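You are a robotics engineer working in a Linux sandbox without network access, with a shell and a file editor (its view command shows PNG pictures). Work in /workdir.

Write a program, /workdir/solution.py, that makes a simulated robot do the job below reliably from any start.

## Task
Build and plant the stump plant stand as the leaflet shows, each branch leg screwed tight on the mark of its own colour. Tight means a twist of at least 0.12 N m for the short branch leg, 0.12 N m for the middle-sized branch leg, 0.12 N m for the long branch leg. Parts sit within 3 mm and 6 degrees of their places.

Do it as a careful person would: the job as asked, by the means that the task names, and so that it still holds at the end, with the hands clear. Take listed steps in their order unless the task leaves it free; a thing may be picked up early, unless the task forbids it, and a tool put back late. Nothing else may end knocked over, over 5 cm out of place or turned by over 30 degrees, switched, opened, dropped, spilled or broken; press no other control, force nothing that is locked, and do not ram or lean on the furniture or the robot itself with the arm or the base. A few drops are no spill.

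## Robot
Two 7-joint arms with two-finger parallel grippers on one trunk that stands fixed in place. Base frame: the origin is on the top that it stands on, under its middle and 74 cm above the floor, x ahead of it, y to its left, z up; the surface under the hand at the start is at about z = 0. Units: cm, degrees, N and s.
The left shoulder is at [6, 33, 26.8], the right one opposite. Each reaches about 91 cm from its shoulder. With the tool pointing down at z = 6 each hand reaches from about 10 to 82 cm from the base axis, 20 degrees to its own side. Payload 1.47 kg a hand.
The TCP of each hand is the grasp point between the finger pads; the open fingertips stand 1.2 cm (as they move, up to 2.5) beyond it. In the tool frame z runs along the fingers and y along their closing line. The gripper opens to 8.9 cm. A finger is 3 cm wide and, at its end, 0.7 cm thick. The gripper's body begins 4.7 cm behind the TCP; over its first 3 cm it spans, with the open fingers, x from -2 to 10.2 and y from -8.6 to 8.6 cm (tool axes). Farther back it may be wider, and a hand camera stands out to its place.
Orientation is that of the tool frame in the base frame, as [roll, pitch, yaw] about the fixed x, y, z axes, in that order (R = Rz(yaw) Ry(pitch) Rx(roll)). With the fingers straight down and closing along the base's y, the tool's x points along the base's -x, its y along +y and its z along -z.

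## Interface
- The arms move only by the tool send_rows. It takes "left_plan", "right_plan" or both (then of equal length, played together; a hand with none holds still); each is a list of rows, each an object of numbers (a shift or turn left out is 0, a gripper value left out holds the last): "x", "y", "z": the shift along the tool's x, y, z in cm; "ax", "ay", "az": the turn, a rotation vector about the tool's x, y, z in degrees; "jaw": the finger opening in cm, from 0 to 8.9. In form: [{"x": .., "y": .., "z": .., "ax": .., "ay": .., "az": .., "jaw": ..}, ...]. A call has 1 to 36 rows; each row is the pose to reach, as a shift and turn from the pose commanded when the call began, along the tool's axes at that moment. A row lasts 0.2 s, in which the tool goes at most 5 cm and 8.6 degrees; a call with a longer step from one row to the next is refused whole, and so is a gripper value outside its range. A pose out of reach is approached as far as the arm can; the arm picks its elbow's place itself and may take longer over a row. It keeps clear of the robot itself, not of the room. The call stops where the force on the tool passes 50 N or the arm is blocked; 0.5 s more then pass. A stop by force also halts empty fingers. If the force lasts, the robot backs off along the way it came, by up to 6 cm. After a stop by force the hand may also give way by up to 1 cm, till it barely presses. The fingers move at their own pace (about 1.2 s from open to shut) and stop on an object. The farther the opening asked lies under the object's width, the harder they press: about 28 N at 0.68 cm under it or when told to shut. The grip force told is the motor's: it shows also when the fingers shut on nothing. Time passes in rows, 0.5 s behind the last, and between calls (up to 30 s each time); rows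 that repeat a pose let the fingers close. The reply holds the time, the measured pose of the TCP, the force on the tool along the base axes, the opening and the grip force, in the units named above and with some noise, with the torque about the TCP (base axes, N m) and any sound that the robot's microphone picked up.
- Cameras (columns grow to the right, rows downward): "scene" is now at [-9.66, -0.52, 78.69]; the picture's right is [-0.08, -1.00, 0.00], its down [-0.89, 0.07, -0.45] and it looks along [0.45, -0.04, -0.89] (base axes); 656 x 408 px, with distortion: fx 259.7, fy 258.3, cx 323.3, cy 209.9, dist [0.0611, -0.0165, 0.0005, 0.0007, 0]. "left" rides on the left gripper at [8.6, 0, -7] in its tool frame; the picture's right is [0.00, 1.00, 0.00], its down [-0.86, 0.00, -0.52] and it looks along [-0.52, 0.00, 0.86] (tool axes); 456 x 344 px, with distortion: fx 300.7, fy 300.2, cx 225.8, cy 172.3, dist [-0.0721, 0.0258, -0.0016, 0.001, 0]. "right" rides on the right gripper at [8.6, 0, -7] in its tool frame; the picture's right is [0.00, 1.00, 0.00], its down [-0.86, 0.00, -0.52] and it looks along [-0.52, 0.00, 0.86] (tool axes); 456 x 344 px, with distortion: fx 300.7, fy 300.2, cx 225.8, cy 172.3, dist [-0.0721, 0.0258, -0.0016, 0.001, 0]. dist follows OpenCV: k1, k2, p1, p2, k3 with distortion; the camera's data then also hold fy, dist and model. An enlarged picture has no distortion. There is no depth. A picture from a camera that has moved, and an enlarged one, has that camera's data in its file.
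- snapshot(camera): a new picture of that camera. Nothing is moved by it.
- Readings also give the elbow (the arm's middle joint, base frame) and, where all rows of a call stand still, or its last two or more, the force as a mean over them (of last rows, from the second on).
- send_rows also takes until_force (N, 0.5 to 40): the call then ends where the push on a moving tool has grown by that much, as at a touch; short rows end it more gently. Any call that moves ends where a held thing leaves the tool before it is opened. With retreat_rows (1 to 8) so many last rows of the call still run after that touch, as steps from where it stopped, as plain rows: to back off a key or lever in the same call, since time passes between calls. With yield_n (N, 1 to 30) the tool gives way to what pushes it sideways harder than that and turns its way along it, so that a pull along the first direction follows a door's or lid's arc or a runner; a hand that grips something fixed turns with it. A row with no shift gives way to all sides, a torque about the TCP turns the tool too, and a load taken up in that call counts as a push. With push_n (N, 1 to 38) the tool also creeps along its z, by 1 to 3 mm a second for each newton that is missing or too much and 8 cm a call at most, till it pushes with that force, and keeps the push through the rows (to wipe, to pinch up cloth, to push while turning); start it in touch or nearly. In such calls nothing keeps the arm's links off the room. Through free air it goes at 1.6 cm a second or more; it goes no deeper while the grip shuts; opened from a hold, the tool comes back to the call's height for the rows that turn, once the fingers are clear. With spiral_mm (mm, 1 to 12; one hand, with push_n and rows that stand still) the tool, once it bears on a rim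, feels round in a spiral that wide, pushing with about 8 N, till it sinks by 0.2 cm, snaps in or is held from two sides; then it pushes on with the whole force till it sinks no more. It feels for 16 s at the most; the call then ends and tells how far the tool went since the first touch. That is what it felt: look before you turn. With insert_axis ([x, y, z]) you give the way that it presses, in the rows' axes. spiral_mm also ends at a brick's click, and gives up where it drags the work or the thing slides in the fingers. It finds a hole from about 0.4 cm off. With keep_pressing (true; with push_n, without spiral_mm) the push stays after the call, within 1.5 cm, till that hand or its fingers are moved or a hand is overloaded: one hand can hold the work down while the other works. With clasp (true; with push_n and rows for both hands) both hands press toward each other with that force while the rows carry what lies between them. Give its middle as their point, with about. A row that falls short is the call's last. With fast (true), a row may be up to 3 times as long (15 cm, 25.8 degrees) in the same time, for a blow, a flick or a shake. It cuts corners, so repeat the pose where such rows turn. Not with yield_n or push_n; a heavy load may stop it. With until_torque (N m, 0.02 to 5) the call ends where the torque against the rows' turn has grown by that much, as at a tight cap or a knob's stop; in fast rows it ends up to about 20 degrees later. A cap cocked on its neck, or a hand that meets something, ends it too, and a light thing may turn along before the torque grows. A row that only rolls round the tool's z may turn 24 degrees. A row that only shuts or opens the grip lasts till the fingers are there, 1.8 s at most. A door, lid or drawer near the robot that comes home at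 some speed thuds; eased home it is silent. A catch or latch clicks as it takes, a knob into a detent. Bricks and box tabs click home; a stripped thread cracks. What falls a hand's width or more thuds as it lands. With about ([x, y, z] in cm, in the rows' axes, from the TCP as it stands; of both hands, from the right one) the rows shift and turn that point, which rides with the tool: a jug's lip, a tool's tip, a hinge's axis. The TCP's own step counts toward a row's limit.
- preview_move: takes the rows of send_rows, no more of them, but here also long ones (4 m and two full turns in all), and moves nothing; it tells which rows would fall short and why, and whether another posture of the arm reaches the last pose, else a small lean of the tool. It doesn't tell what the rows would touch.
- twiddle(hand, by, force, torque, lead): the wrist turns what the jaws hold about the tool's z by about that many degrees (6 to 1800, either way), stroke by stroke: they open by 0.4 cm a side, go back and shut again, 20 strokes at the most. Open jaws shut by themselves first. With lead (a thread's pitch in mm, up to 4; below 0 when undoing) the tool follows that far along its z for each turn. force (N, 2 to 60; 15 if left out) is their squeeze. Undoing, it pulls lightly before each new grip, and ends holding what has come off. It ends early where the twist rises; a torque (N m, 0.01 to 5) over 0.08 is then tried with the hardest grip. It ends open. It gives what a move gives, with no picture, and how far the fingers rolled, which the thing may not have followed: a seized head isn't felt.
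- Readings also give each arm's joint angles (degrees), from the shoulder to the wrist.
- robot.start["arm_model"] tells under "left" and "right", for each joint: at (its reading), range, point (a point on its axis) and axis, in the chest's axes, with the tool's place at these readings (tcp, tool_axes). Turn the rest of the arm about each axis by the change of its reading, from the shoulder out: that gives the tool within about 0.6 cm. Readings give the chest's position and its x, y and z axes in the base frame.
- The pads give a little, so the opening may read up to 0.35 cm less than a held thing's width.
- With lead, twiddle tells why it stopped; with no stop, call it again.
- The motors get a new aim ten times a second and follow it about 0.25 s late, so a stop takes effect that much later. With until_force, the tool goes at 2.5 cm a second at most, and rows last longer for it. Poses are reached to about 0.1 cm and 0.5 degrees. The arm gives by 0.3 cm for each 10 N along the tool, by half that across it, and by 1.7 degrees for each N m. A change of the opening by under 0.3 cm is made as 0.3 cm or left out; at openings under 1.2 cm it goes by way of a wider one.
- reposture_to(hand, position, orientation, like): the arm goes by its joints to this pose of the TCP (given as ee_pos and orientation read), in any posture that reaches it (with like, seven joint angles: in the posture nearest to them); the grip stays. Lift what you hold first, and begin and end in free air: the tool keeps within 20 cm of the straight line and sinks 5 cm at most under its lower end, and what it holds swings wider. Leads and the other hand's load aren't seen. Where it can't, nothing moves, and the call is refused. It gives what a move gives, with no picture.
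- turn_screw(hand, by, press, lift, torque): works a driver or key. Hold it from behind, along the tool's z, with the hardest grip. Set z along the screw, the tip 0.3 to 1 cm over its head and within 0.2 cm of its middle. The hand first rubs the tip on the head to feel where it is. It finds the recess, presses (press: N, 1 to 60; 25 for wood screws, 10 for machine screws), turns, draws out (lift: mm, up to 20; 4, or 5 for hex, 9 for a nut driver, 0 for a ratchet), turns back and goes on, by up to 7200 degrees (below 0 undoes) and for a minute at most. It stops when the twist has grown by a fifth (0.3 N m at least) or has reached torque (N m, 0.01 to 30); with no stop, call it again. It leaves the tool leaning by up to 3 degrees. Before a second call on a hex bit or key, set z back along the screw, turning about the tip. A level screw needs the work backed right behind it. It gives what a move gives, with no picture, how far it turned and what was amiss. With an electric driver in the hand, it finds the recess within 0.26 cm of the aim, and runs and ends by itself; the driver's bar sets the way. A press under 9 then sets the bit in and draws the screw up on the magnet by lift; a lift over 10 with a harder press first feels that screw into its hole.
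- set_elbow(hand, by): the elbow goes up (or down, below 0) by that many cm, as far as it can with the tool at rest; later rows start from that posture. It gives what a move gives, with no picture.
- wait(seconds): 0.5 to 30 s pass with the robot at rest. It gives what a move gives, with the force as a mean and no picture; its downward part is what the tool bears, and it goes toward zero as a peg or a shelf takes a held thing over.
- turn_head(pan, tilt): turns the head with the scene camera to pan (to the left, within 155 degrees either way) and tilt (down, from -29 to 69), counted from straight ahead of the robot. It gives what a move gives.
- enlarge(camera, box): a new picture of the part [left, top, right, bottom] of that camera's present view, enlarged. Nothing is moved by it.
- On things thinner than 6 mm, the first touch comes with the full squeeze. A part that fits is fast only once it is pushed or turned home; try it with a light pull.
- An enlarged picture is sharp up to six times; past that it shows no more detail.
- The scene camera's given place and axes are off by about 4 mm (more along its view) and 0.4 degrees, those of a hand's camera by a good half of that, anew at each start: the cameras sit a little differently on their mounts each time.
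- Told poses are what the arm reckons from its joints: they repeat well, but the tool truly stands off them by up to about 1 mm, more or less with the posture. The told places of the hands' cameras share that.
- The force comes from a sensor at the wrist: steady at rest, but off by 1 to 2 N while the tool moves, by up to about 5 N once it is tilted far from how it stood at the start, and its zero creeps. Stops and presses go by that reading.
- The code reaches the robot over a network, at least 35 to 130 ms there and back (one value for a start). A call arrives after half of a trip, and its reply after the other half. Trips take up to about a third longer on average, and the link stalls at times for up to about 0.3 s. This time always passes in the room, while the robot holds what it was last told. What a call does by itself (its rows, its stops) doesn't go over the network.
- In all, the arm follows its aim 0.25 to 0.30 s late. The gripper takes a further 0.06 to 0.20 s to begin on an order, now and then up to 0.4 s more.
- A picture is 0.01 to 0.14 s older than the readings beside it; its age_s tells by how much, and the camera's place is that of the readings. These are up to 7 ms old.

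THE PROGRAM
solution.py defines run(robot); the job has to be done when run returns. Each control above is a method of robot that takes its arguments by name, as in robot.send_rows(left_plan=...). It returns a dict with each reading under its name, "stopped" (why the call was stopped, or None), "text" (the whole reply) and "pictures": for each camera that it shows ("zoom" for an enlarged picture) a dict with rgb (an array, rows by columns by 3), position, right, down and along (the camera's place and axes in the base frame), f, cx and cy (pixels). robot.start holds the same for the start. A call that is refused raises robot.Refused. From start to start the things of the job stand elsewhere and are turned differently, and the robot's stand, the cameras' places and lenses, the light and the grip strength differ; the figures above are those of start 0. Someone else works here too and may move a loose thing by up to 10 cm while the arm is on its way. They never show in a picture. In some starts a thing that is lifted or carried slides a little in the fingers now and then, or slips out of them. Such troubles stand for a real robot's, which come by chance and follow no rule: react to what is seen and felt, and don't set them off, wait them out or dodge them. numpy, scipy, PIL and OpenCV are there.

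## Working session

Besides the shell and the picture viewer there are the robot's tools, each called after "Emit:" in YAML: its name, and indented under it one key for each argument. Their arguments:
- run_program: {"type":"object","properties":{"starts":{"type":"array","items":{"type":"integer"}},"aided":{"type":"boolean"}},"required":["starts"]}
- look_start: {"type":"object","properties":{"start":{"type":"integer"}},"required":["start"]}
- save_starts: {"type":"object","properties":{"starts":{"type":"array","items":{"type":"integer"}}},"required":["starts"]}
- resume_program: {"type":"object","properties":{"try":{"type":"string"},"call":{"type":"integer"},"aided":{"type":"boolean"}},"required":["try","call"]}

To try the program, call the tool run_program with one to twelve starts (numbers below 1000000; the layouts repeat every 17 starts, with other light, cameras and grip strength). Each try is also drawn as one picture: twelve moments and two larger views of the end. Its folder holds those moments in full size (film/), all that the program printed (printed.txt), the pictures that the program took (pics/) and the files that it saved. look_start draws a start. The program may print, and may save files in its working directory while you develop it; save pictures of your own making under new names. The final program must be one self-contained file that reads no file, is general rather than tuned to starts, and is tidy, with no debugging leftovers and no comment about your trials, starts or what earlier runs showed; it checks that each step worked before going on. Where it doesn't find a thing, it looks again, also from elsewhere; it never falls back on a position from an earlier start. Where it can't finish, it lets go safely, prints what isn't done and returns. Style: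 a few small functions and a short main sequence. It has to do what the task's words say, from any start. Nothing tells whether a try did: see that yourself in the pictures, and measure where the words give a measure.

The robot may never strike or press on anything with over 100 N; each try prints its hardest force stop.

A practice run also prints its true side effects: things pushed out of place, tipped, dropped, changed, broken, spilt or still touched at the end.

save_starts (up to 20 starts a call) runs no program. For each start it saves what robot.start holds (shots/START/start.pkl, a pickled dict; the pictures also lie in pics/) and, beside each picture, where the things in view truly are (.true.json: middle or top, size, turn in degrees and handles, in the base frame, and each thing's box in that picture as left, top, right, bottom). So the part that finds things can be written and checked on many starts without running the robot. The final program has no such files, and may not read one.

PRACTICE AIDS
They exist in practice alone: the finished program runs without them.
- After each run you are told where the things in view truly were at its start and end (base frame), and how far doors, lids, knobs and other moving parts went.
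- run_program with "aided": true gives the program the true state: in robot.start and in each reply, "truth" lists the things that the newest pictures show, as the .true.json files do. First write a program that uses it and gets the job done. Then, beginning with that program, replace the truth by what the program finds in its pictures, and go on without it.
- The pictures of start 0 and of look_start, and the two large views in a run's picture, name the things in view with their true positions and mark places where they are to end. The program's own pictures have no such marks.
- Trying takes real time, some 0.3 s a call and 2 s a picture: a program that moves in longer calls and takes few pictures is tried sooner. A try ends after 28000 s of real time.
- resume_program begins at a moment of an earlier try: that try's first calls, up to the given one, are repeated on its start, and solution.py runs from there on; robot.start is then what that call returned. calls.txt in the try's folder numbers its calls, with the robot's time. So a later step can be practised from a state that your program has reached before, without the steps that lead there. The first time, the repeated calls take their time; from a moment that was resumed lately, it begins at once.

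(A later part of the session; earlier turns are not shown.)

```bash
            shown[picture.area(part.points()) > 0] = 0
''')
open(p,'w').write(s)

p='src/b_shapes.py'; s=open(p).read()
s=s.replace('''    def join(self, other):''','''    def follow(self, seen):
        """Take over a newly seen pose, unless it only confirms one that was seen better."""
        if seen.error < 1.4 * self.error or norm(seen.middle() - self.middle()) > seen.error:
            self.pose, self.trust, self.error = seen.pose, seen.trust, seen.error

    def join(self, other):''')
open(p,'w').write(s)

p='src/c_vision.py'; s=open(p).read()
s=s.replace('''    def at_height(self''','''    def error(self, point):
        """How far off a place that is measured in this picture may be."""
        return norm(point - self.pose[:3, 3]) / 70

    def at_height(self''')
open(p,'w').write(s)

p='src/f_robot.py'; s=open(p).read()
s=s.replace("Plan = namedtuple('Plan', 'cost hand joints poses')","Plan = namedtuple('Plan', 'cost hand joints poses width')")
s=s.replace("approaches[alive[best]])","approaches[alive[best]], width)")
s=s.replace("self.mount, self.calibrated, self.parked, self.held = np.eye(4), False, False, None","self.mount, self.calibrated, self.parked = np.eye(4), False, False\n        self.held, self.held_width = None, 0")
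s=s.replace('''self.width < GRIPS[self.held.kind].width - 1):
            kind, self.held = self.held.kind, None
            raise Setback(f'the {kind} slipped out of the fingers')''','''self.width < self.held_width - 1):
            thing, self.held = self.load(), None
            self.scene.lose(thing)
            raise Setback(f'the {thing.kind} slipped out of the fingers')''')
s=s.replace('''    def balls(self):
''','''    def load(self):
        """The held thing with its pose in the base frame."""
        return self.held.at(self.pose @ self.held.pose)

    def balls(self):
''')
s=s.replace("np.pad(self.held.points()[::4], ((0, 0), (0, 1)))","self.held.shell()")
s=s.replace('''        return self.plan(poses[:, None], np.where(free > 0, 4 - free, 50), self.width, self.scene.things(), least=1.5)''','''        costs = np.where(free > 0, 4 - free, 50) + 2 * (gaps(sight[:, :-1], self.scene.things()) < 0)
        return self.plan(poses[:, None], costs, self.width, self.scene.things(), least=1.5)''')
open(p,'w').write(s)
E
cat > src/g_task.py <<'E'


# ---------------------------------------------------------------- looking for things

def cheapest(plans):
    return min(filter(None, plans), key=lambda plan: plan.cost + 1.5 * plan.hand.parked, default=None)


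def take_in(scene, picture):
    scene.review(picture)
    scene.discover(picture)
    scene.tick_off(picture)


def locate_stand(scene, picture, others=(), but=None):
    """Bring the stand's pose up to date from a picture; raises if it does not show there."""
    stand = scene.stand(but)
    for reach, angles in ((0.2, [0]), (2, [-8, 0, 8]), (12, range(-45, 46, 15))):
        score, seen = best_match([stand.turned((0, 0, angle)) for angle in angles], picture, reach)
        if reach > 2:
            score, seen = best_match([seen.turned((0, 0, angle)) for angle in (-6, 0, 6)], picture, 1.5)
        found = fit(seen, others, [picture], (0.3, 0.3, 0, 0, 0, 3), reach=0.5)
        if found.share > 0.55 and score > LIKELY:
            seen = scene.stump.at(found.pose)
            seen.error = picture.error(stand.middle())
            return scene.stump.follow(seen)
    raise Setback('the stand is not where it was')


def survey(cell):
    """Look over the whole table with the head, the arms out of the way."""
    scene = cell.scene
    for hand in cell.hands:
        hand.park()
    doubted, scene.unseen = scene.unseen, scene.spots(3, 2)
    picture = cell.close_overview()
    if scene.stump:
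        with contextlib.suppress(Setback):
            locate_stand(scene, picture)
    take_in(scene, picture)
    scene.unseen = np.unique(np.vstack([doubted, scene.unseen]), axis=0)


def peer(cell):
    """Look with a hand at the part of the table that is most worth a look; False once all has been seen."""
    scene = cell.scene
    if not len(scene.unseen):
        return False
    focus = scene.focus
    if focus is None:
        focus = np.median([thing.middle() for thing in scene.things() + scene.furniture[:1]], 0)
    nearby = (norm(scene.unseen[:, None] - scene.unseen, axis=2) < 9).sum(1)
    under = np.min([norm(scene.unseen - hand.arm.base, axis=1) for hand in cell.hands] + [norm(scene.unseen, axis=1)], 0)
    spot = scene.unseen[np.argmax(np.sqrt(nearby) - norm(scene.unseen - focus, axis=1) / 7 - 9 * (under < 8))]
    scene.unseen = scene.unseen[norm(scene.unseen - spot, axis=1) > 5]
    plan = cheapest(hand.plan_view(spot, 42, range(0, 360, 30), (-25, 0, 20)) for hand in cell.hands)
    if plan and plan.cost < 50:
        plan.hand.travel(plan)
        take_in(scene, plan.hand.look())
    return True


def search(cell, kind):
    """Look further and further, and if need be all over the table, until a thing of a kind shows well."""
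    scene = cell.scene

    def trust():
        return max((thing.trust for thing in scene.loose if thing.kind == kind), default=0)

    for looks in range(60):
        if trust() > max(LIKELY, CERTAIN - looks / 25):
            return
        if not peer(cell):
            survey(cell)
            scene.unseen = scene.spots(3, 2)
    raise Setback(f'the {kind} is nowhere to be seen')


def get_bearings(cell):
    scene = cell.scene
    for hand in cell.hands:
        hand.move(lifted(hand.pose, max(0, 40 - hand.pose[2, 3])))
    for hand in cell.hands:
        hand.park()
    scene.furnish([cell.overview(pan) for pan in (50, -60, -8)])
    survey(cell)
    for looks in range(40):
        if not scene.stump or looks < 4 and any(map(scene.missing, STOCK)):
            peer(cell)
    if not scene.stump:
        raise Setback('the stump is nowhere to be seen')


def calibrate(hand):
    """Find how the camera sits on the hand, from views of the stand from several sides."""
    scene, pictures = hand.scene, []
    top = max(part.middle()[2] for part in scene.built())
    for turn, distance in zip(range(0, 360, 90), (32, 22, 28, 22)):
        target = placed(scene.stump.pose, (0, 0, top / 2 + 3))
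        plan = hand.plan_view(target, distance + top / 2, turn + np.arange(-30, 31, 15), (-15, 0))
        if plan and plan.cost < 50:
            hand.travel(plan)
            pictures.append(hand.look())
            locate_stand(scene, pictures[-1])
    if len(pictures) > 1:
        found = fit(scene.stand(), [], pictures, (1, 1, 0, 0, 0, 3, 0.2, 0.2, 0.3, 0.2, 0.2, 0.2), reach=0.8)
        if found.share < 0.5:
            raise Setback('the views of the stand disagree')
        scene.stump.pose, hand.mount = found.pose, hand.mount @ found.mount
        for picture in pictures:
            picture.pose = picture.pose @ found.mount
            take_in(scene, picture)
    hand.calibrated = True


def examine(hand, thing):
    """Look closely at a loose thing and its neighbours; raises if it does not lie there as expected."""
    scene, picture, leaning = hand.scene, hand.look(), lean(thing.pose)
    scene.loose.remove(thing)
    scene.review(picture)
    seen = scene.scrutinise(thing, picture)
    thing.pose, thing.trust, thing.error = seen.pose, seen.trust, seen.error
    if seen.trust > LIKELY:
        scene.loose.append(thing)
    else:
        scene.lose(thing)
    scene.discover(picture)
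    if seen.trust <= LIKELY or abs(lean(thing.pose) - leaning) > 8:
        raise Changed(f'the {thing.kind} does not lie as it seemed to')


# ---------------------------------------------------------------- picking up and setting down

# How a kind is held: the height of the grip on its axis, how far the fingertips reach past that and its width there;
# and the leans at which it may be let go of, best first. Flat things that lean less than a right angle drop upright.
Grip = namedtuple('Grip', 'height depth width leans')
FLAT, POT, PLANT, LEG = (0, 50, 62, 72, 180), (0, 76, 95, 180), (0, 85), (0, 90)
GRIPS = {'short leg': Grip(2, 1, 2.2, LEG), 'middle leg': Grip(3.6, 1, 2.2, LEG), 'long leg': Grip(6, 1, 2.2, LEG),
         'slice': Grip(1.1, 0.7, 5.8, FLAT), 'saucer': Grip(1.1, 0.6, 5.1, FLAT), 'orange pot': Grip(3.5, 1.1, 4.75, POT),
         'blue pot': Grip(3.5, 1.1, 4.75, POT), 'yellow pot': Grip(3.5, 1.1, 4.75, POT),
         'rosette': Grip(4.5, 0.6, 3.7, PLANT), 'barrel cactus': Grip(4.8, 0.8, 3.4, PLANT),
         'column cactus': Grip(5.6, 1, 2.1, PLANT)}
PLAY, NARROW_PLAY = 1.5, 0.6
TILTS = (0, -20, 20, -33, 33, -50, 50)
AROUND = range(0, 360, 15)


def grasp_pose(thing, yaw, tilt, shallower=0):
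    """The tool's pose for holding a thing, with the fingers' corners clear of what it lies on and of its foot."""
    grip, tip = GRIPS[thing.kind], fingertip(GRIPS[thing.kind].width)
    across = placed(spin(-yaw), thing.pose[:3, 1])
    bank = (heading(across[1:]) + 90) % 180 - 90 if thing.kind == 'slice' else 0
    pose = hand_pose(placed(thing.pose, (0, 0, grip.height)), yaw, tilt, bank)
    pose = pose @ frame((-np.clip(tilt / 35, -1, 1) * 0.9, 0, grip.depth - tip))
    corners = list(itertools.product((-1.55, 1.55), (-grip.width / 2 - 1.4, grip.width / 2 + 1.4), [tip]))
    for up in [np.array([0, 0, 1])] + [thing.pose[:3, 2]] * int(45 < lean(thing.pose) < 135):
        pose = frame(up * max(0, (thing.points() @ up).min() + 0.3 - (placed(pose, corners) @ up).min())) @ pose
    return lifted(pose, shallower)


def grasp_yaws(thing):
    if thing.kind == 'slice':
        return heading(thing.pose[:, 1]) + np.array([90, 270])
    return heading(thing.pose[:, 2]) + np.array([0, 180]) if aslant(thing) else np.array(AROUND)


def from_above(pose, back=0, height=7):
    """The way down to a pose, from a hover that stands back so that the camera sees ahead of the fingers."""
    ahead = pose[:3, 0] * (1, 1, 0)
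    return [frame(-back * ahead / norm(ahead)) @ lifted(pose, height), lifted(pose, height / 2), pose]


def plan_grasp(hand, thing, yaws, tilt):
    """A grasp with well opened fingers or, where there is no room for that, with a narrow and shallow one."""
    for play, shallower, cost in ((PLAY, 0, 0), (NARROW_PLAY, 0.4, 4)):
        approaches = [from_above(grasp_pose(thing, yaw, tilt, shallower)) for yaw in yaws]
        plan = hand.plan(np.array(approaches), cost + abs(tilt) / 20, GRIPS[thing.kind].width + play,
                         hand.scene.things(but=thing), least=0.15 - 0.15 * min(thing.setbacks, 3) * (play < PLAY))
        if plan:
            return plan
    return None


def plan_placing(hand, held, goals, costs=0):
    """A plan that brings a thing, held like this, down on one of the goals."""
    approaches = [from_above(goal @ inv(held.pose), back=3) for goal in goals]
    return hand.plan(np.array(approaches), costs, GRIPS[held.kind].width + PLAY, hand.scene.things())


def free_spots(scene, near, takers):
    """Bare spots that one of the takers reaches well, those near a point and with the most room first."""
    spots = scene.spots(4, 11)
    spots = spots[np.any([np.abs(norm(spots - hand.arm.base, axis=1) - 49) < 18 for hand in takers], 0)]
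    room = gaps(np.c_[spots + (0, 0, 2), np.full(len(spots), 8)][:, None], scene.things() + scene.furniture) + 8
    room = np.min([room, *(norm(spots - hand.arm.base, axis=1) - 12 for hand in takers[0].cell.hands),
                   norm(spots[:, None] - scene.unseen, axis=2).min(1, initial=99) + 6.5], 0)
    order = np.argsort(norm(spots - near, axis=1) - 5 * room)
    return spots[order[room[order] > 6]]


def plan_setting_down(hand, held, spots):
    """A plan that puts a held thing on one of the first spots, as upright as the grasp allows."""
    upright = heading(-held.pose[2::-2, 2])
    for rank, leaning in enumerate(GRIPS[held.kind].leans):
        thing = held.at(hand_pose((0, 0, 0), 0, upright - np.sign(upright) * leaning) @ held.pose)
        posture = frame(-np.array([*thing.middle()[:2], thing.points()[:, 2].min()])) @ thing.pose
        body = carried((posture @ inv(held.pose))[None], BODY_BALLS)[0]
        for first in range(0, min(len(spots), 60), 20) if (body[:, 2] - body[:, 3]).min() > 0.15 else ():
            goals = [frame(spot, (0, 0, yaw)) @ posture for spot in spots[first:first + 20] for yaw in range(0, 360, 40)]
            plan = plan_placing(hand, held, goals, np.arange(len(goals)) // 9 / 12 + 8 * rank + abs(upright) / 30)
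            if plan:
                return plan
    return None


def plan_relay(cell, thing, takers):
    """The grasp by either hand after which a thing can best be put down where one of the takers can lift it."""
    spots, yaws, best = free_spots(cell.scene, thing.middle(), takers), grasp_yaws(thing), None
    grasps = [plan_grasp(hand, thing, some, tilt) for hand in cell.hands for tilt in TILTS
              for some in (yaws[:, None] if len(yaws) == 2 else [yaws])]
    for plan in sorted(filter(None, grasps), key=lambda plan: plan.cost):
        if not best or plan.cost + 2 < best.cost:
            onward = plan_setting_down(plan.hand, thing.at(inv(plan.poses[-1]) @ thing.pose), spots)
            best = cheapest([best, onward and plan._replace(cost=plan.cost + onward.cost)])
    return best


def pick_up(thing, plan):
    hand, grip = plan.hand, GRIPS[thing.kind]
    hand.travel(plan)
    examine(hand, thing)
    tilt, yaw = heading(-plan.poses[-1][2, 2::-2]), heading(plan.poses[-1][:, 1]) + 90
    yaws = [other for other in grasp_yaws(thing) if abs((other - yaw + 180) % 360 - 180) < 25]
    plan = yaws and plan_grasp(hand, thing, yaws, tilt)
    if not plan or apart(plan.poses[0], hand.pose) > 3 or np.abs(plan.joints - hand.joints).max() > 40:
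        raise Changed(f'the {thing.kind} needs another grasp')
    hand.move(plan.poses[0], jaw=plan.width)
    hand.grip(plan.width)
    if hand.move(plan.poses[-1], 0.5, until_force=5) and hand.pose[2, 3] > plan.poses[-1][2, 3] + 0.4:
        raise Setback(f'the fingers met something on the way to the {thing.kind}')
    hand.centre(lifted(plan.poses[-1], max(0, hand.pose[2, 3] - plan.poses[-1][2, 3] - 0.1)))
    held = inv(hand.pose) @ thing.pose
    hand.grip(0)
    if abs(hand.width - grip.width) > 1.2:
        raise Setback(f'the fingers missed the {thing.kind}')
    hand.scene.loose.remove(thing)
    hand.held, hand.held_width = thing.at(frame((0, -placed(held, (0, 0, grip.height))[1], 0)) @ held), hand.width
    hand.move(lifted(hand.pose, 7), 2.5)


def check_load(hand, picture):
    """Bring the pose of the held thing up to date, as it may have slid in the fingers."""
    found = fit(hand.load(), [], [picture], (0.04, 0.02, 0.5, 0, 2, 0), hand.pose, 0.6)
    if found.share > 0.4:
        hand.held.pose = inv(hand.pose) @ found.pose


def touch_down(hand, work, above):
    """Lower the held thing until it bears; gives its height over where it belongs."""
    hand.move(lifted(work, max(above + 1, hand.pose[2, 3] - work[2, 3] - 2)))
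    if not hand.move(lifted(work, above), 0.4, until_force=4):
        hand.centre(lifted(work, above))
        hand.move(lifted(work, -1.2), 0.12, until_force=2.5)
    return hand.pose[2, 3] - work[2, 3]


def release(hand):
    """Open the fingers and draw them up and away; gives the thing as it was left."""
    thing = hand.load()
    thing.trust, thing.error = 0.6, 0.3
    hand.let_go()
    hand.scene.loose.append(thing)
    hand.move(lifted(hand.pose, 7), 2.5)
    return thing


def set_down(hand, takers):
    """Put the held thing on a bare spot of the table, upright or on the way to that."""
    plan = plan_setting_down(hand, hand.held, free_spots(hand.scene, hand.pose[:3, 3], takers))
    if not plan:
        raise Setback(f'there is no room to put the {hand.held.kind} down')
    goal = plan.poses[-1] @ hand.held.pose
    hand.travel(plan)
    check_load(hand, hand.look())
    if touch_down(hand, goal @ inv(hand.held.pose), 0.7) > 2.5:
        raise Setback(f'the {hand.held.kind} met something on the way down')
    thing = release(hand)
    thing.pose = goal
    if aslant(thing):
        hand.scene.lose(thing)


def plan_shove(hand, thing, towards):
    """A plan for pushing a thing a little way into the open with shut fingers."""
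    others, middle, approaches, costs = hand.scene.things(but=thing), thing.middle(), [], []
    height = (middle[2] if aslant(thing) else thing.points()[:, 2].min() + 0.5) + fingertip(0)
    for angle, side in itertools.product(range(0, 360, 30), (90, 270)):
        way = spin(angle)[:3, 0]
        start = hand_pose((*(middle + way * (((thing.points() - middle) @ way).min() - 2))[:2], height), angle + side)
        approaches.append([lifted(start, 7), start, frame(4.5 * way) @ start])
        room = gaps(thing.shell()[None] + (*4 * way, 0), others + hand.scene.furniture)[0]
        costs.append(norm(middle + 4 * way - towards) / 2 - 2 * room + 50 * (hand.scene.inland(middle + 4 * way) < 5))
    return hand.plan(np.array(approaches), costs, 0, others)


def shove(cell, thing, takers):
    towards = [*free_spots(cell.scene, thing.middle(), takers), cell.scene.table[:3, 3]][0]
    plan = cheapest(plan_shove(hand, thing, towards) for hand in cell.hands)
    if not plan:
        raise Setback(f'no hand can get at the {thing.kind}')
    hand = plan.hand
    hand.travel(plan)
    hand.grip(0)
    if not hand.move(plan.poses[1], 0.5, until_force=5):
        hand.move(plan.poses[2], 0.5, until_force=7)
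    cell.scene.lose(thing)
    hand.move(lifted(hand.pose, 7), 2.5)
    hand.grip(OPEN / 2)


def choose(cell, thing, takers):
    """What to lift next so as to get a thing, how, and whether it can go straight to the stand."""
    if lean(thing.pose) < 8:
        plan = cheapest(plan_grasp(hand, thing, grasp_yaws(thing), 0) for hand in takers)
        if plan:
            return thing, plan, True
    for other in sorted(cell.scene.loose, key=lambda other: norm(other.middle() - thing.middle())):
        plan = other.kind in GRIPS and norm(other.middle() - thing.middle()) < 12 and plan_relay(cell, other, takers)
        if plan:
            return other, plan, False
    raise Setback(f'no hand can get at the {thing.kind}')


def spins(kind, goal):
    return [goal @ spin(angle) for angle in ((0, 180) if kind == 'slice' else AROUND)]


def fetch(cell, kind, seat):
    """Get a thing of this kind upright into a hand that can put it on its seat, and give that hand."""
    scene, model = cell.scene, Thing(kind, np.eye(4))
    held = model.at(inv(grasp_pose(model, 0, 0)))
    for _ in range(12):
        search(cell, kind)
        takers = [hand for hand in cell.hands if plan_placing(hand, held, spins(kind, scene.stump.pose @ seat))]
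        if not takers:
            raise Setback(f'neither hand can bring the {kind} to its place')
        wanted = max((thing for thing in scene.loose if thing.kind == kind),
                     key=lambda thing: min(thing.trust, 0.6) - thing.setbacks / 5 + thing.pose[2, 3] / 20)
        try:
            if wanted.setbacks % 3 == 2:
                shove(cell, wanted, takers)
                continue
            thing, plan, direct = choose(cell, wanted, takers)
            if not plan.hand.calibrated:
                calibrate(plan.hand)
                continue
            pick_up(thing, plan)
        except Changed:
            continue
        except Setback:
            wanted.setbacks += 1
            raise
        if direct and abs(plan.hand.width - GRIPS[kind].width) < 0.5:
            return plan.hand
        set_down(plan.hand, takers)
    wanted.setbacks += 1
    raise Setback(f'the {kind} keeps getting away')


# ---------------------------------------------------------------- building

COLUMNS = {'red': ('short leg', 'slice', 'saucer', 'orange pot', 'rosette'),
           'yellow': ('middle leg', 'slice', 'saucer', 'blue pot', 'barrel cactus'),
           'blue': ('long leg', 'slice', 'saucer', 'yellow pot', 'column cactus')}
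# For each layer: how high its part hangs when it misses its seat, how high it may stay once it has found it,
# and how far off the middle it may seem to be.
Layer = namedtuple('Layer', 'missed seated off')
LAYERS = [Layer(0.8, 0.6, 0.5), Layer(1.05, 0.45, 0.25), Layer(0.4, 0.2, 0.22), Layer(1.05, 0.5, 0.2), Layer(1.05, 0.6, 0.6)]
TIGHT = 0.2


def seat_of(mark, layer):
    """Where a layer's part belongs over a mark, in the stump's frame; slices lie along the stump's rim."""
    leg = Thing(COLUMNS[mark][0], np.eye(4)).height - 1.05
    return STUDS[mark] @ frame((0, 0, sum((leg, 1.6, 0.55, 0.55)[:layer])), (0, 0, 90))


def level(hand, goal):
    """The tool's pose, turned no further than needed, that has the held thing upright on a goal."""
    angle = heading((inv(goal) @ hand.load().pose)[:, 0])
    return goal @ spin(180 * round(angle / 180) if hand.held.kind == 'slice' else angle) @ inv(hand.held.pose)


def feel_for_seat(hand, work, seated):
    """Rub the held part round in a widening spiral under a light push until it sinks; tells whether it did."""
    for first in range(1, 40, 3):
        if hand.pose[2, 3] - work[2, 3] < seated:
            return True
        turn = np.arange(first, first + 3) ** 0.5 * 3.4
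        shifts = placed(inv(hand.pose), placed(work, np.c_[np.cos(turn), np.sin(turn), 0 * turn] * turn[:, None] / 55))
        hand.send([{'x': x, 'y': y} for x, y, _ in shifts.tolist()], push_n=3)
    return False


def mount(hand, mark, layer):
    """Put the held part on its seat, let go, and check by eye that it sits there."""
    scene, kind, seat, limits = hand.scene, hand.held.kind, seat_of(mark, layer), LAYERS[layer]
    plan = plan_placing(hand, hand.held, spins(kind, scene.stump.pose @ seat))
    if not plan:
        raise Setback(f'there is no way down to the place of the {kind}')
    hand.travel(plan)
    picture = hand.look()
    check_load(hand, picture)
    locate_stand(scene, picture, [hand.load()])
    work = level(hand, scene.stump.pose @ seat)
    if apart(work, plan.poses[-1]) > 1.5:
        raise Changed('the stand has moved')
    height = touch_down(hand, work, limits.missed + 0.3)
    if height > limits.seated and (layer > 2 or height > limits.missed + 0.4 or not feel_for_seat(hand, work, limits.seated)):
        raise Setback(f'the {kind} did not find its seat')
    hand.send([{}] * 3, push_n=3)
    part = release(hand)
    scene.loose.remove(part)
    scene.mounted[mark, layer] = part.at(seat)
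    if not check_seat(scene, hand.look(), mark, layer):
        raise Changed(f'the {kind} does not sit in its place')


def check_seat(scene, picture, mark, layer, leeway=0):
    """Tell whether a picture shows a part on its seat; if not, it counts as loose again with all that is on it."""
    seat = scene.mounted[mark, layer]
    locate_stand(scene, picture, [seat.at(scene.stump.pose @ seat.pose)], but=(mark, layer))
    goal = lifted(scene.stump.pose @ seat.pose, 0.4 * (mark not in scene.tight))
    seen = track(seat.at(goal), picture, 0.8, [scene.stand(but=(mark, layer)), *scene.loose])
    off = twist(inv(goal) @ seen.pose)
    if seen.trust > 0.15 and norm(off[:2]) < LAYERS[layer].off + leeway and abs(off[5]) < 4:
        return True
    for higher in range(layer, len(LAYERS)):
        if part := scene.mounted.pop((mark, higher), None):
            scene.lose(part.at(scene.stump.pose @ part.pose))
    if seen.trust > LIKELY:
        scene.loose.append(seen)
    return False


def inspect(cell):
    """Check by eye that the upper parts over each mark still sit on their seats."""
    scene = cell.scene
    for mark in COLUMNS:
        layers = [layer for layer in range(mark in scene.tight, len(LAYERS)) if (mark, layer) in scene.mounted]
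        target = placed(scene.stump.pose @ seat_of(mark, max(layers, default=0)), (0, 0, 2))
        plan = layers and cheapest(hand.plan_view(target, 23, range(0, 360, 20), (0, -15))
                                   for hand in cell.hands if hand.calibrated)
        if plan:
            plan.hand.travel(plan)
            picture = plan.hand.look()
            for layer in reversed(layers):
                if check_seat(scene, picture, mark, layer, leeway=0.07) and layer < 4:
                    break
            take_in(scene, picture)


def roll(hand, angle, **options):
    count = int(abs(angle) / 23) + 1
    return hand.send([{'az': angle * k / count} for k in range(1, count + 1)], **options)


def wrist_room(hand, width, things):
    """How far the wrist can roll back and on from where it is."""
    angles = np.arange(-340, 341, 5)
    joints = hand.joints + np.outer(angles * hand.arm.mirror, np.eye(7)[6])
    gap = hand.clearance(joints, width, things, working=True)
    blocked = angles[(gap < min(0.5, gap[angles == 0][0] - 0.05)) | (np.abs(joints[:, 6]) > hand.arm.high[6] - 2)]
    return float(blocked[blocked < 0].max(initial=-345) + 5), float(blocked[blocked > 0].min(initial=345) - 5)


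def twist_felt(hand):
    hand.send([{}] * 3)
    return hand.reading('ft_torque')[2]


def stroke(hand, centre, width, things):
    """Roll the open hand back, grip the leg and turn it on; tells whether the wrist felt that it is tight."""
    back, on = wrist_room(hand, width + PLAY, things)
    roll(hand, back)
    hand.centre(hand_pose(centre, heading(hand.pose[:, 0])))
    zero, start = twist_felt(hand), hand.joints[6]
    hand.grip(0)
    if abs(hand.width - width) > 0.5:
        raise Setback('the fingers missed the leg')
    tight = False
    if roll(hand, on - back - 10, until_torque=0.1):
        for _ in range(12):
            tight = twist_felt(hand) - zero > TIGHT
            if tight or abs(hand.joints[6] - start) > on - back:
                break
            roll(hand, 3)
    hand.let_go()
    return tight


def tighten(cell, mark):
    """Screw a seated leg down, stroke by stroke."""
    scene, leg = cell.scene, cell.scene.mounted[mark, 0]
    things, width = scene.loose + [scene.stand(but=(mark, 0))], GRIPS[leg.kind].width
    approaches = [from_above(grasp_pose(leg.at(lifted(things[-1].pose @ leg.pose, 0.3)), yaw, 0)) for yaw in AROUND]
    plan = cheapest(hand.plan(np.array(approaches), 0, width + PLAY, things) for hand in cell.hands if hand.calibrated)
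    if not plan:
        raise Setback(f'no hand can get at the {leg.kind} to turn it')
    hand = plan.hand
    hand.travel(plan)
    if not check_seat(scene, hand.look(), mark, 0):
        raise Changed(f'the {leg.kind} has left its stud')
    work = scene.stump.pose @ inv(things[-1].pose) @ plan.poses[-1]
    if apart(work, plan.poses[-1]) > 1.5:
        raise Changed('the stand has moved')
    hand.move(lifted(work, 7), jaw=plan.width)
    if hand.move(work, 0.5, until_force=5):
        raise Setback(f'the fingers met something on the way to the {leg.kind}')
    if not any(stroke(hand, work[:3, 3], width, things) for _ in range(20)):
        raise Setback(f'the {leg.kind} does not get tight')
    scene.tight.add(mark)
    hand.move(lifted(hand.pose, 7), 2.5)


def jobs(scene):
    """The marks and layers that are still to do, in the leaflet's order."""
    return [(mark, layer) for layer in range(len(LAYERS)) for mark in COLUMNS
            if (mark, layer) not in scene.mounted or layer == 0 and mark not in scene.tight]


def advance(cell):
    """Take the next step of the leaflet."""
    mark, layer = jobs(cell.scene)[0]
    if (mark, layer) in cell.scene.mounted:
        tighten(cell, mark)
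        print(f'The {COLUMNS[mark][layer]} is tight.')
    else:
        holding = [hand for hand in cell.hands if hand.held]
        mount(holding[0] if holding else fetch(cell, COLUMNS[mark][layer], seat_of(mark, layer)), mark, layer)
        print(f'The {COLUMNS[mark][layer]} sits over the {mark} mark.')
    if not jobs(cell.scene):
        inspect(cell)


def withdraw(cell):
    """Free the hands gently, put down what they hold and draw them back."""
    for hand in cell.hands:
        if not hand.parked:
            if not hand.held:
                hand.let_go()
            hand.move(lifted(hand.pose, np.clip(32 - hand.pose[2, 3], 0, 7)), 1.5)
            if hand.held:
                set_down(hand, cell.hands)
            hand.park()


def build(cell):
    """Work through the leaflet; after a setback, draw back and look at everything again first."""
    setbacks, shaken = 0, False
    while (shaken or jobs(cell.scene)) and setbacks < 30:
        try:
            if shaken:
                withdraw(cell)
                survey(cell)
                inspect(cell)
                shaken = False
            else:
                advance(cell)
        except (Setback, cell.robot.Refused) as setback:
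            print(f'Setback: {setback}.')
            setbacks, shaken = setbacks + 1, shaken or not isinstance(setback, Changed)


def run(robot):
    cell = Cell(robot)
    try:
        get_bearings(cell)
        build(cell)
        withdraw(cell)
    except (Setback, robot.Refused) as setback:
        print(f'Stopped: {setback}.')
    undone = [f'the {COLUMNS[mark][layer]} over the {mark} mark' for mark, layer in jobs(cell.scene)]
    print(f'Not done: {", ".join(undone)}.' if undone else 'The stand is built and planted.')
E
sed -i 's/^import copy$/import contextlib\nimport copy/' src/a_head.py
python3 - <<'E'
p='/workdir/dev/hooks.py'; s=open(p).read()
a=s.index("def inv_(cell)"); b=s.index("_rt=Hand.route")
s=s[:a]+'''def brief(t): return '%s %.2f %s%s%s'%(t.kind.replace(' cactus',''),t.trust,str(t.middle()[:2].round().astype(int).tolist()).replace(' ',''),' L%.0f'%lean(t.pose) if lean(t.pose)>5 else '',' z%.1f'%t.points()[:,2].min() if abs(t.points()[:,2].min())>.3 else '')
def inv_(cell): return [' | '.join(map(brief,cell.scene.loose)),'missing',[k for k in STOCK if cell.scene.missing(k)]]
wrap(None,'survey',None,lambda r,c:inv_(c))
wrap(None,'peer',None,lambda r,c:inv_(c)[1:])
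wrap(None,'calibrate',lambda h:[h.side],lambda r,h:[twist(h.mount),versus(h.scene.stump)])
wrap(None,'locate_stand',None,lambda r,s,*a,**k:[twist(s.stump.pose)[[0,1,5]],versus(s.stump)])
wrap(Scene,'scrutinise',None,lambda r,s,t,p:[brief(r),versus(r)]+(['hole',float(hole_shade(r,p))] if t.kind=='slice' else []))
wrap(None,'propped',None,lambda r,t,p,o:[brief(t),'=>',brief(r)])
_ad=Scene.admit
def _a(s,t):
    r=_ad(s,t)
    if r and len(D['looks'])>4: log('admit',brief(t),versus(t))
    return r
Scene.admit=_a
wrap(Scene,'lose',lambda s,t:[brief(t),sys._getframe(2).f_code.co_name])
wrap(None,'pick_up',lambda t,p:[brief(t),p.hand.side,'cost %.1f tilt %.0f w %.1f'%(p.cost,heading(-p.poses[-1][2,2::-2]),p.width)],lambda r,t,p:['w',p.hand.width])
_cl=check_load
def check_load(h,p):
    a=h.held.pose.copy(); _cl(h,p); d=h.held.pose@inv(a); log('load moved',h.held.middle()-h.held.at(a).middle(),float(twist(d)[4]),'w',h.width,versus(h.load()))
wrap(None,'touch_down',None,lambda r,h,w,a:[r,'off',h.pose[:2,3]-w[:2,3],h.reading('ft_force')])
wrap(None,'feel_for_seat',None,lambda r,h,w,l:[r,h.pose[:3,3]-w[:3,3],h.reading('ft_force')])
wrap(None,'release',None,lambda r,h:[brief(r),'tilt %.0f'%heading(-h.pose[2,2::-2])])
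wrap(None,'mount',lambda h,m,l:[h.side,m,l])
wrap(None,'shove',lambda c,t,k:[brief(t)])
wrap(None,'inspect',lambda c:[])
_cs=check_seat
def check_seat(s,p,m,l,leeway=0):
    seat=s.mounted[m,l]; r=_cs(s,p,m,l,leeway); goal=lifted(s.stump.pose@seat.pose,.4*(m not in s.tight)); seen=track(seat.at(goal),p,.8,[s.stand(but=(m,l)),*s.loose]) if r else s.loose[-1] if s.loose else seat
    log('seat',m,l,r,'trust',float(seen.trust),twist(inv(goal)@seen.pose)[[0,1,5]],versus(seen)); return r
wrap(None,'tighten',lambda c,m:[m])
wrap(None,'wrist_room',None,lambda r,*a:[r])
wrap(None,'twist_felt',None,lambda r,h:[float(r),'q7',float(h.joints[6]),h.reading('ft_force')])
'''+s[b:]
s=s.replace("2 if lying(thing) else 0","2 if 45<lean(thing.pose)<135 else 0").replace("if lying(thing) or thing.kind","if aslant(thing) or thing.kind")
s=s.replace("if 'sits over' not in a[0]:","if 'sits over' not in a[0] and 'is tight' not in a[0] and D.setdefault('p',[]).append(1) is None and (len(D['p'])<9 or 'Setback' not in a[0]):")
open(p,'w').write(s)
p='/workdir/dev/fake.py'; s=open(p).read()
s=s.replace("def rgb_of(c):\n    b,rg,bg=[m for n,m,_ in COLOURS if n==c][{'grey':-1,'wood':-1,'table':0}.get(c,0)]","def rgb_of(c):\n    b,rg,bg=[m for n,m,_ in COLOURS if n==c][{'grey':-1,'wood':-1,'table':0,'blue':2}.get(c,0)]")
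open(p,'w').write(s)
E
dev/build.sh dev; export OMP_NUM_THREADS=1; (timeout 550 python3 dev/fake.py 0 | head -12) & (timeout 550 python3 dev/fake.py 6 | head -12); wait
```

```text
1802 solution.py
== 6
82 Setback: no hand can get at the short leg to turn it.
84 Setback: out of reach.
87 Setback: out of reach.
89 Setback: out of reach.
91 Setback: out of reach.
93 Setback: out of reach.
95 Setback: out of reach.
98 Setback: out of reach.
148 Stopped: out of reach.
148 Not done: the short leg over the red mark, the middle leg over the yellow mark, the long leg over the blue mar
real 28 cpu 28
== 0
796 The stand is built and planted.
real 97 cpu 97
hits []
```

```bash
cd /workdir; cut -c1-260 /tmp/fake/6/log.txt | grep -v "look " | head -40; cut -c1-200 /tmp/fake/0/log.txt | grep "pick_up\|release" | head -14
```

```text
   2.0 route left 0 vias [26.0, -12.0, 0.0, 31.0, 0.0, 5.0, -129.0]
   6.4 route right 0 vias [26.0, -12.0, 0.0, 31.0, 0.0, 5.0, 91.0]
  13.8 survey -> slice 0.84 [21,1] | slice 0.82 [17,-18] | strip 0.52 [47,-13] | slice 0.82 [36,-13] | orange pot 0.93 [37,-60] | rosette 0.84 [45,-49] | barrel 0.87 [41,-40] | column 0.73 [46,-31] | middle leg 0.77 [39,-5] L90 | short leg 0.82 [27,-16] L90 | 
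  13.8  route left 0 vias [69.0, 31.0, 0.0, 69.0, 10.0, 57.0, -24.0]
  16.0  admit blue pot 0.43 [16,-55] L180 err [-0.77, -1.06, -0.05] lean 180/0
  16.0  admit yellow pot 0.91 [6,-51] err [0.03, 0.01, -0.05] lean 0/0
  16.0 peer -> missing ['saucer']
  16.0  route left 0 vias [69.0, 35.0, -0.0, 62.0, -4.0, 58.0, 10.0]
  18.2  admit saucer 0.93 [23,-63] err [0.01, 0.03, -0.0] lean 0/0
  18.2 peer -> missing []
  18.2 calibrate left
  18.2  route left 0 vias [72.0, 52.0, -0.0, 48.0, -0.0, 79.0, 147.0]
  20.4  locate_stand -> [26.0, -36.2, -88.98] err [0.0, 0.0, 0.0] lean 0/0 dyaw 0.0
  20.4  route left 0 vias [74.0, 42.0, 0.0, 69.0, 0.0, 53.0, -1.0]
  22.6  locate_stand -> [26.0, -36.21, -89.08] err [-0.0, -0.01, 0.0] lean 0/0 dyaw -0.1
  22.6 calibrate -> [0.0, 0.01, 0.06, 0.01, -0.01, 0.0] err [-0.0, -0.0, 0.0] lean 0/0 dyaw -0.0
  22.6 pick_up short leg 0.81 [27,-16] L90 left cost 7.1 tilt 33 w 3.7
  22.6  route left 0 vias [64.0, 13.0, 2.0, 131.0, 67.0, 17.0, 88.0]
  27.0  scrutinise -> short leg 0.87 [27,-16] L90 err [0.0, 0.06, 0.05] lean 90/90 dyaw -0.1
  36.6 pick_up -> w 2.2
  36.6 route left 1 vias [64.0, 35.0, -1.0, 100.0, -30.0, 95.0, 154.0]
  43.2 load moved [0.02, -0.0, 0.03] 0.26 w 2.2 err [8.13, 22.48, 7.95] lean 0/90
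  49.4 touch_down -> 0.07 off [0.0, -0.0] [0.0, 0.0, 0.0]
  52.0 release -> short leg 0.60 [36,9] tilt -57
  52.0 pick_up short leg 0.60 [36,9] left cost 1.2 tilt -0 w 3.7
  52.0  route left 1 vias [39.0, -4.0, -0.0, 144.0, 0.0, 40.0, 144.0]
  58.6  scrutinise -> short leg 0.82 [36,9] err [8.65, 25.41, 0.95] lean 0/90
  68.2 pick_up -> w 2.2
  68.2 mount left red 0
  68.2  route left 0 vias [79.0, 50.0, 0.0, 56.0, -0.0, 75.0, 35.0]
  72.6  load moved [0.02, 0.0, -0.03] -0.98 w 2.2 err [-8.54, -17.72, 12.98] lean 1/90
  72.6  locate_stand -> [25.98, -36.2, -88.99] err [-0.02, -0.0, 0.0] lean 0/0 dyaw 0.0
  78.6  touch_down -> 0.44 off [-0.0, 0.0] [0.0, 0.0, 0.0]
  82.4  release -> short leg 0.60 [21,-36] z5.4 tilt -1
  82.4  locate_stand -> [25.96, -36.19, -89.16] err [-0.04, 0.01, 0.0] lean 0/0 dyaw -0.2
  82.4  seat red 0 True trust 0.81 [-0.01, -0.02, -0.0] err [-6.46, -19.76, 6.35] lean 0/90
  82.4 ## The short leg sits over the red mark.
  82.4 tighten red
  82.4 ## Setback: no hand can get at the short leg to turn it.
  84.8 STOP call 72 send_rows out of reach
  25.2 pick_up short leg 0.81 [25,2] L90 left cost 9.6 tilt 33 w 3.7
  37.2 pick_up -> w 2.2
  54.6 release -> short leg 0.60 [51,-17] tilt -54
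  54.6 pick_up short leg 0.60 [51,-17] left cost 1.1 tilt -0 w 3.7
  70.8 pick_up -> w 2.2
  83.0  release -> short leg 0.60 [34,-22] z5.4 tilt -3
 153.2 pick_up middle leg 0.92 [22,15] L90 left cost 14.4 tilt -0 w 3.7
 169.4 pick_up -> w 2.2
 185.0 release -> middle leg 0.60 [48,-14] L90 tilt 0
 202.6 pick_up middle leg 0.92 [48,-14] L90 right cost 6.8 tilt -50 w 3.7
 216.8 pick_up -> w 2.2
 228.0 release -> middle leg 0.60 [48,-19] tilt 40
 228.0 pick_up middle leg 0.60 [48,-19] right cost 0.9 tilt -0 w 3.7
 240.0 pick_up -> w 2.2
```

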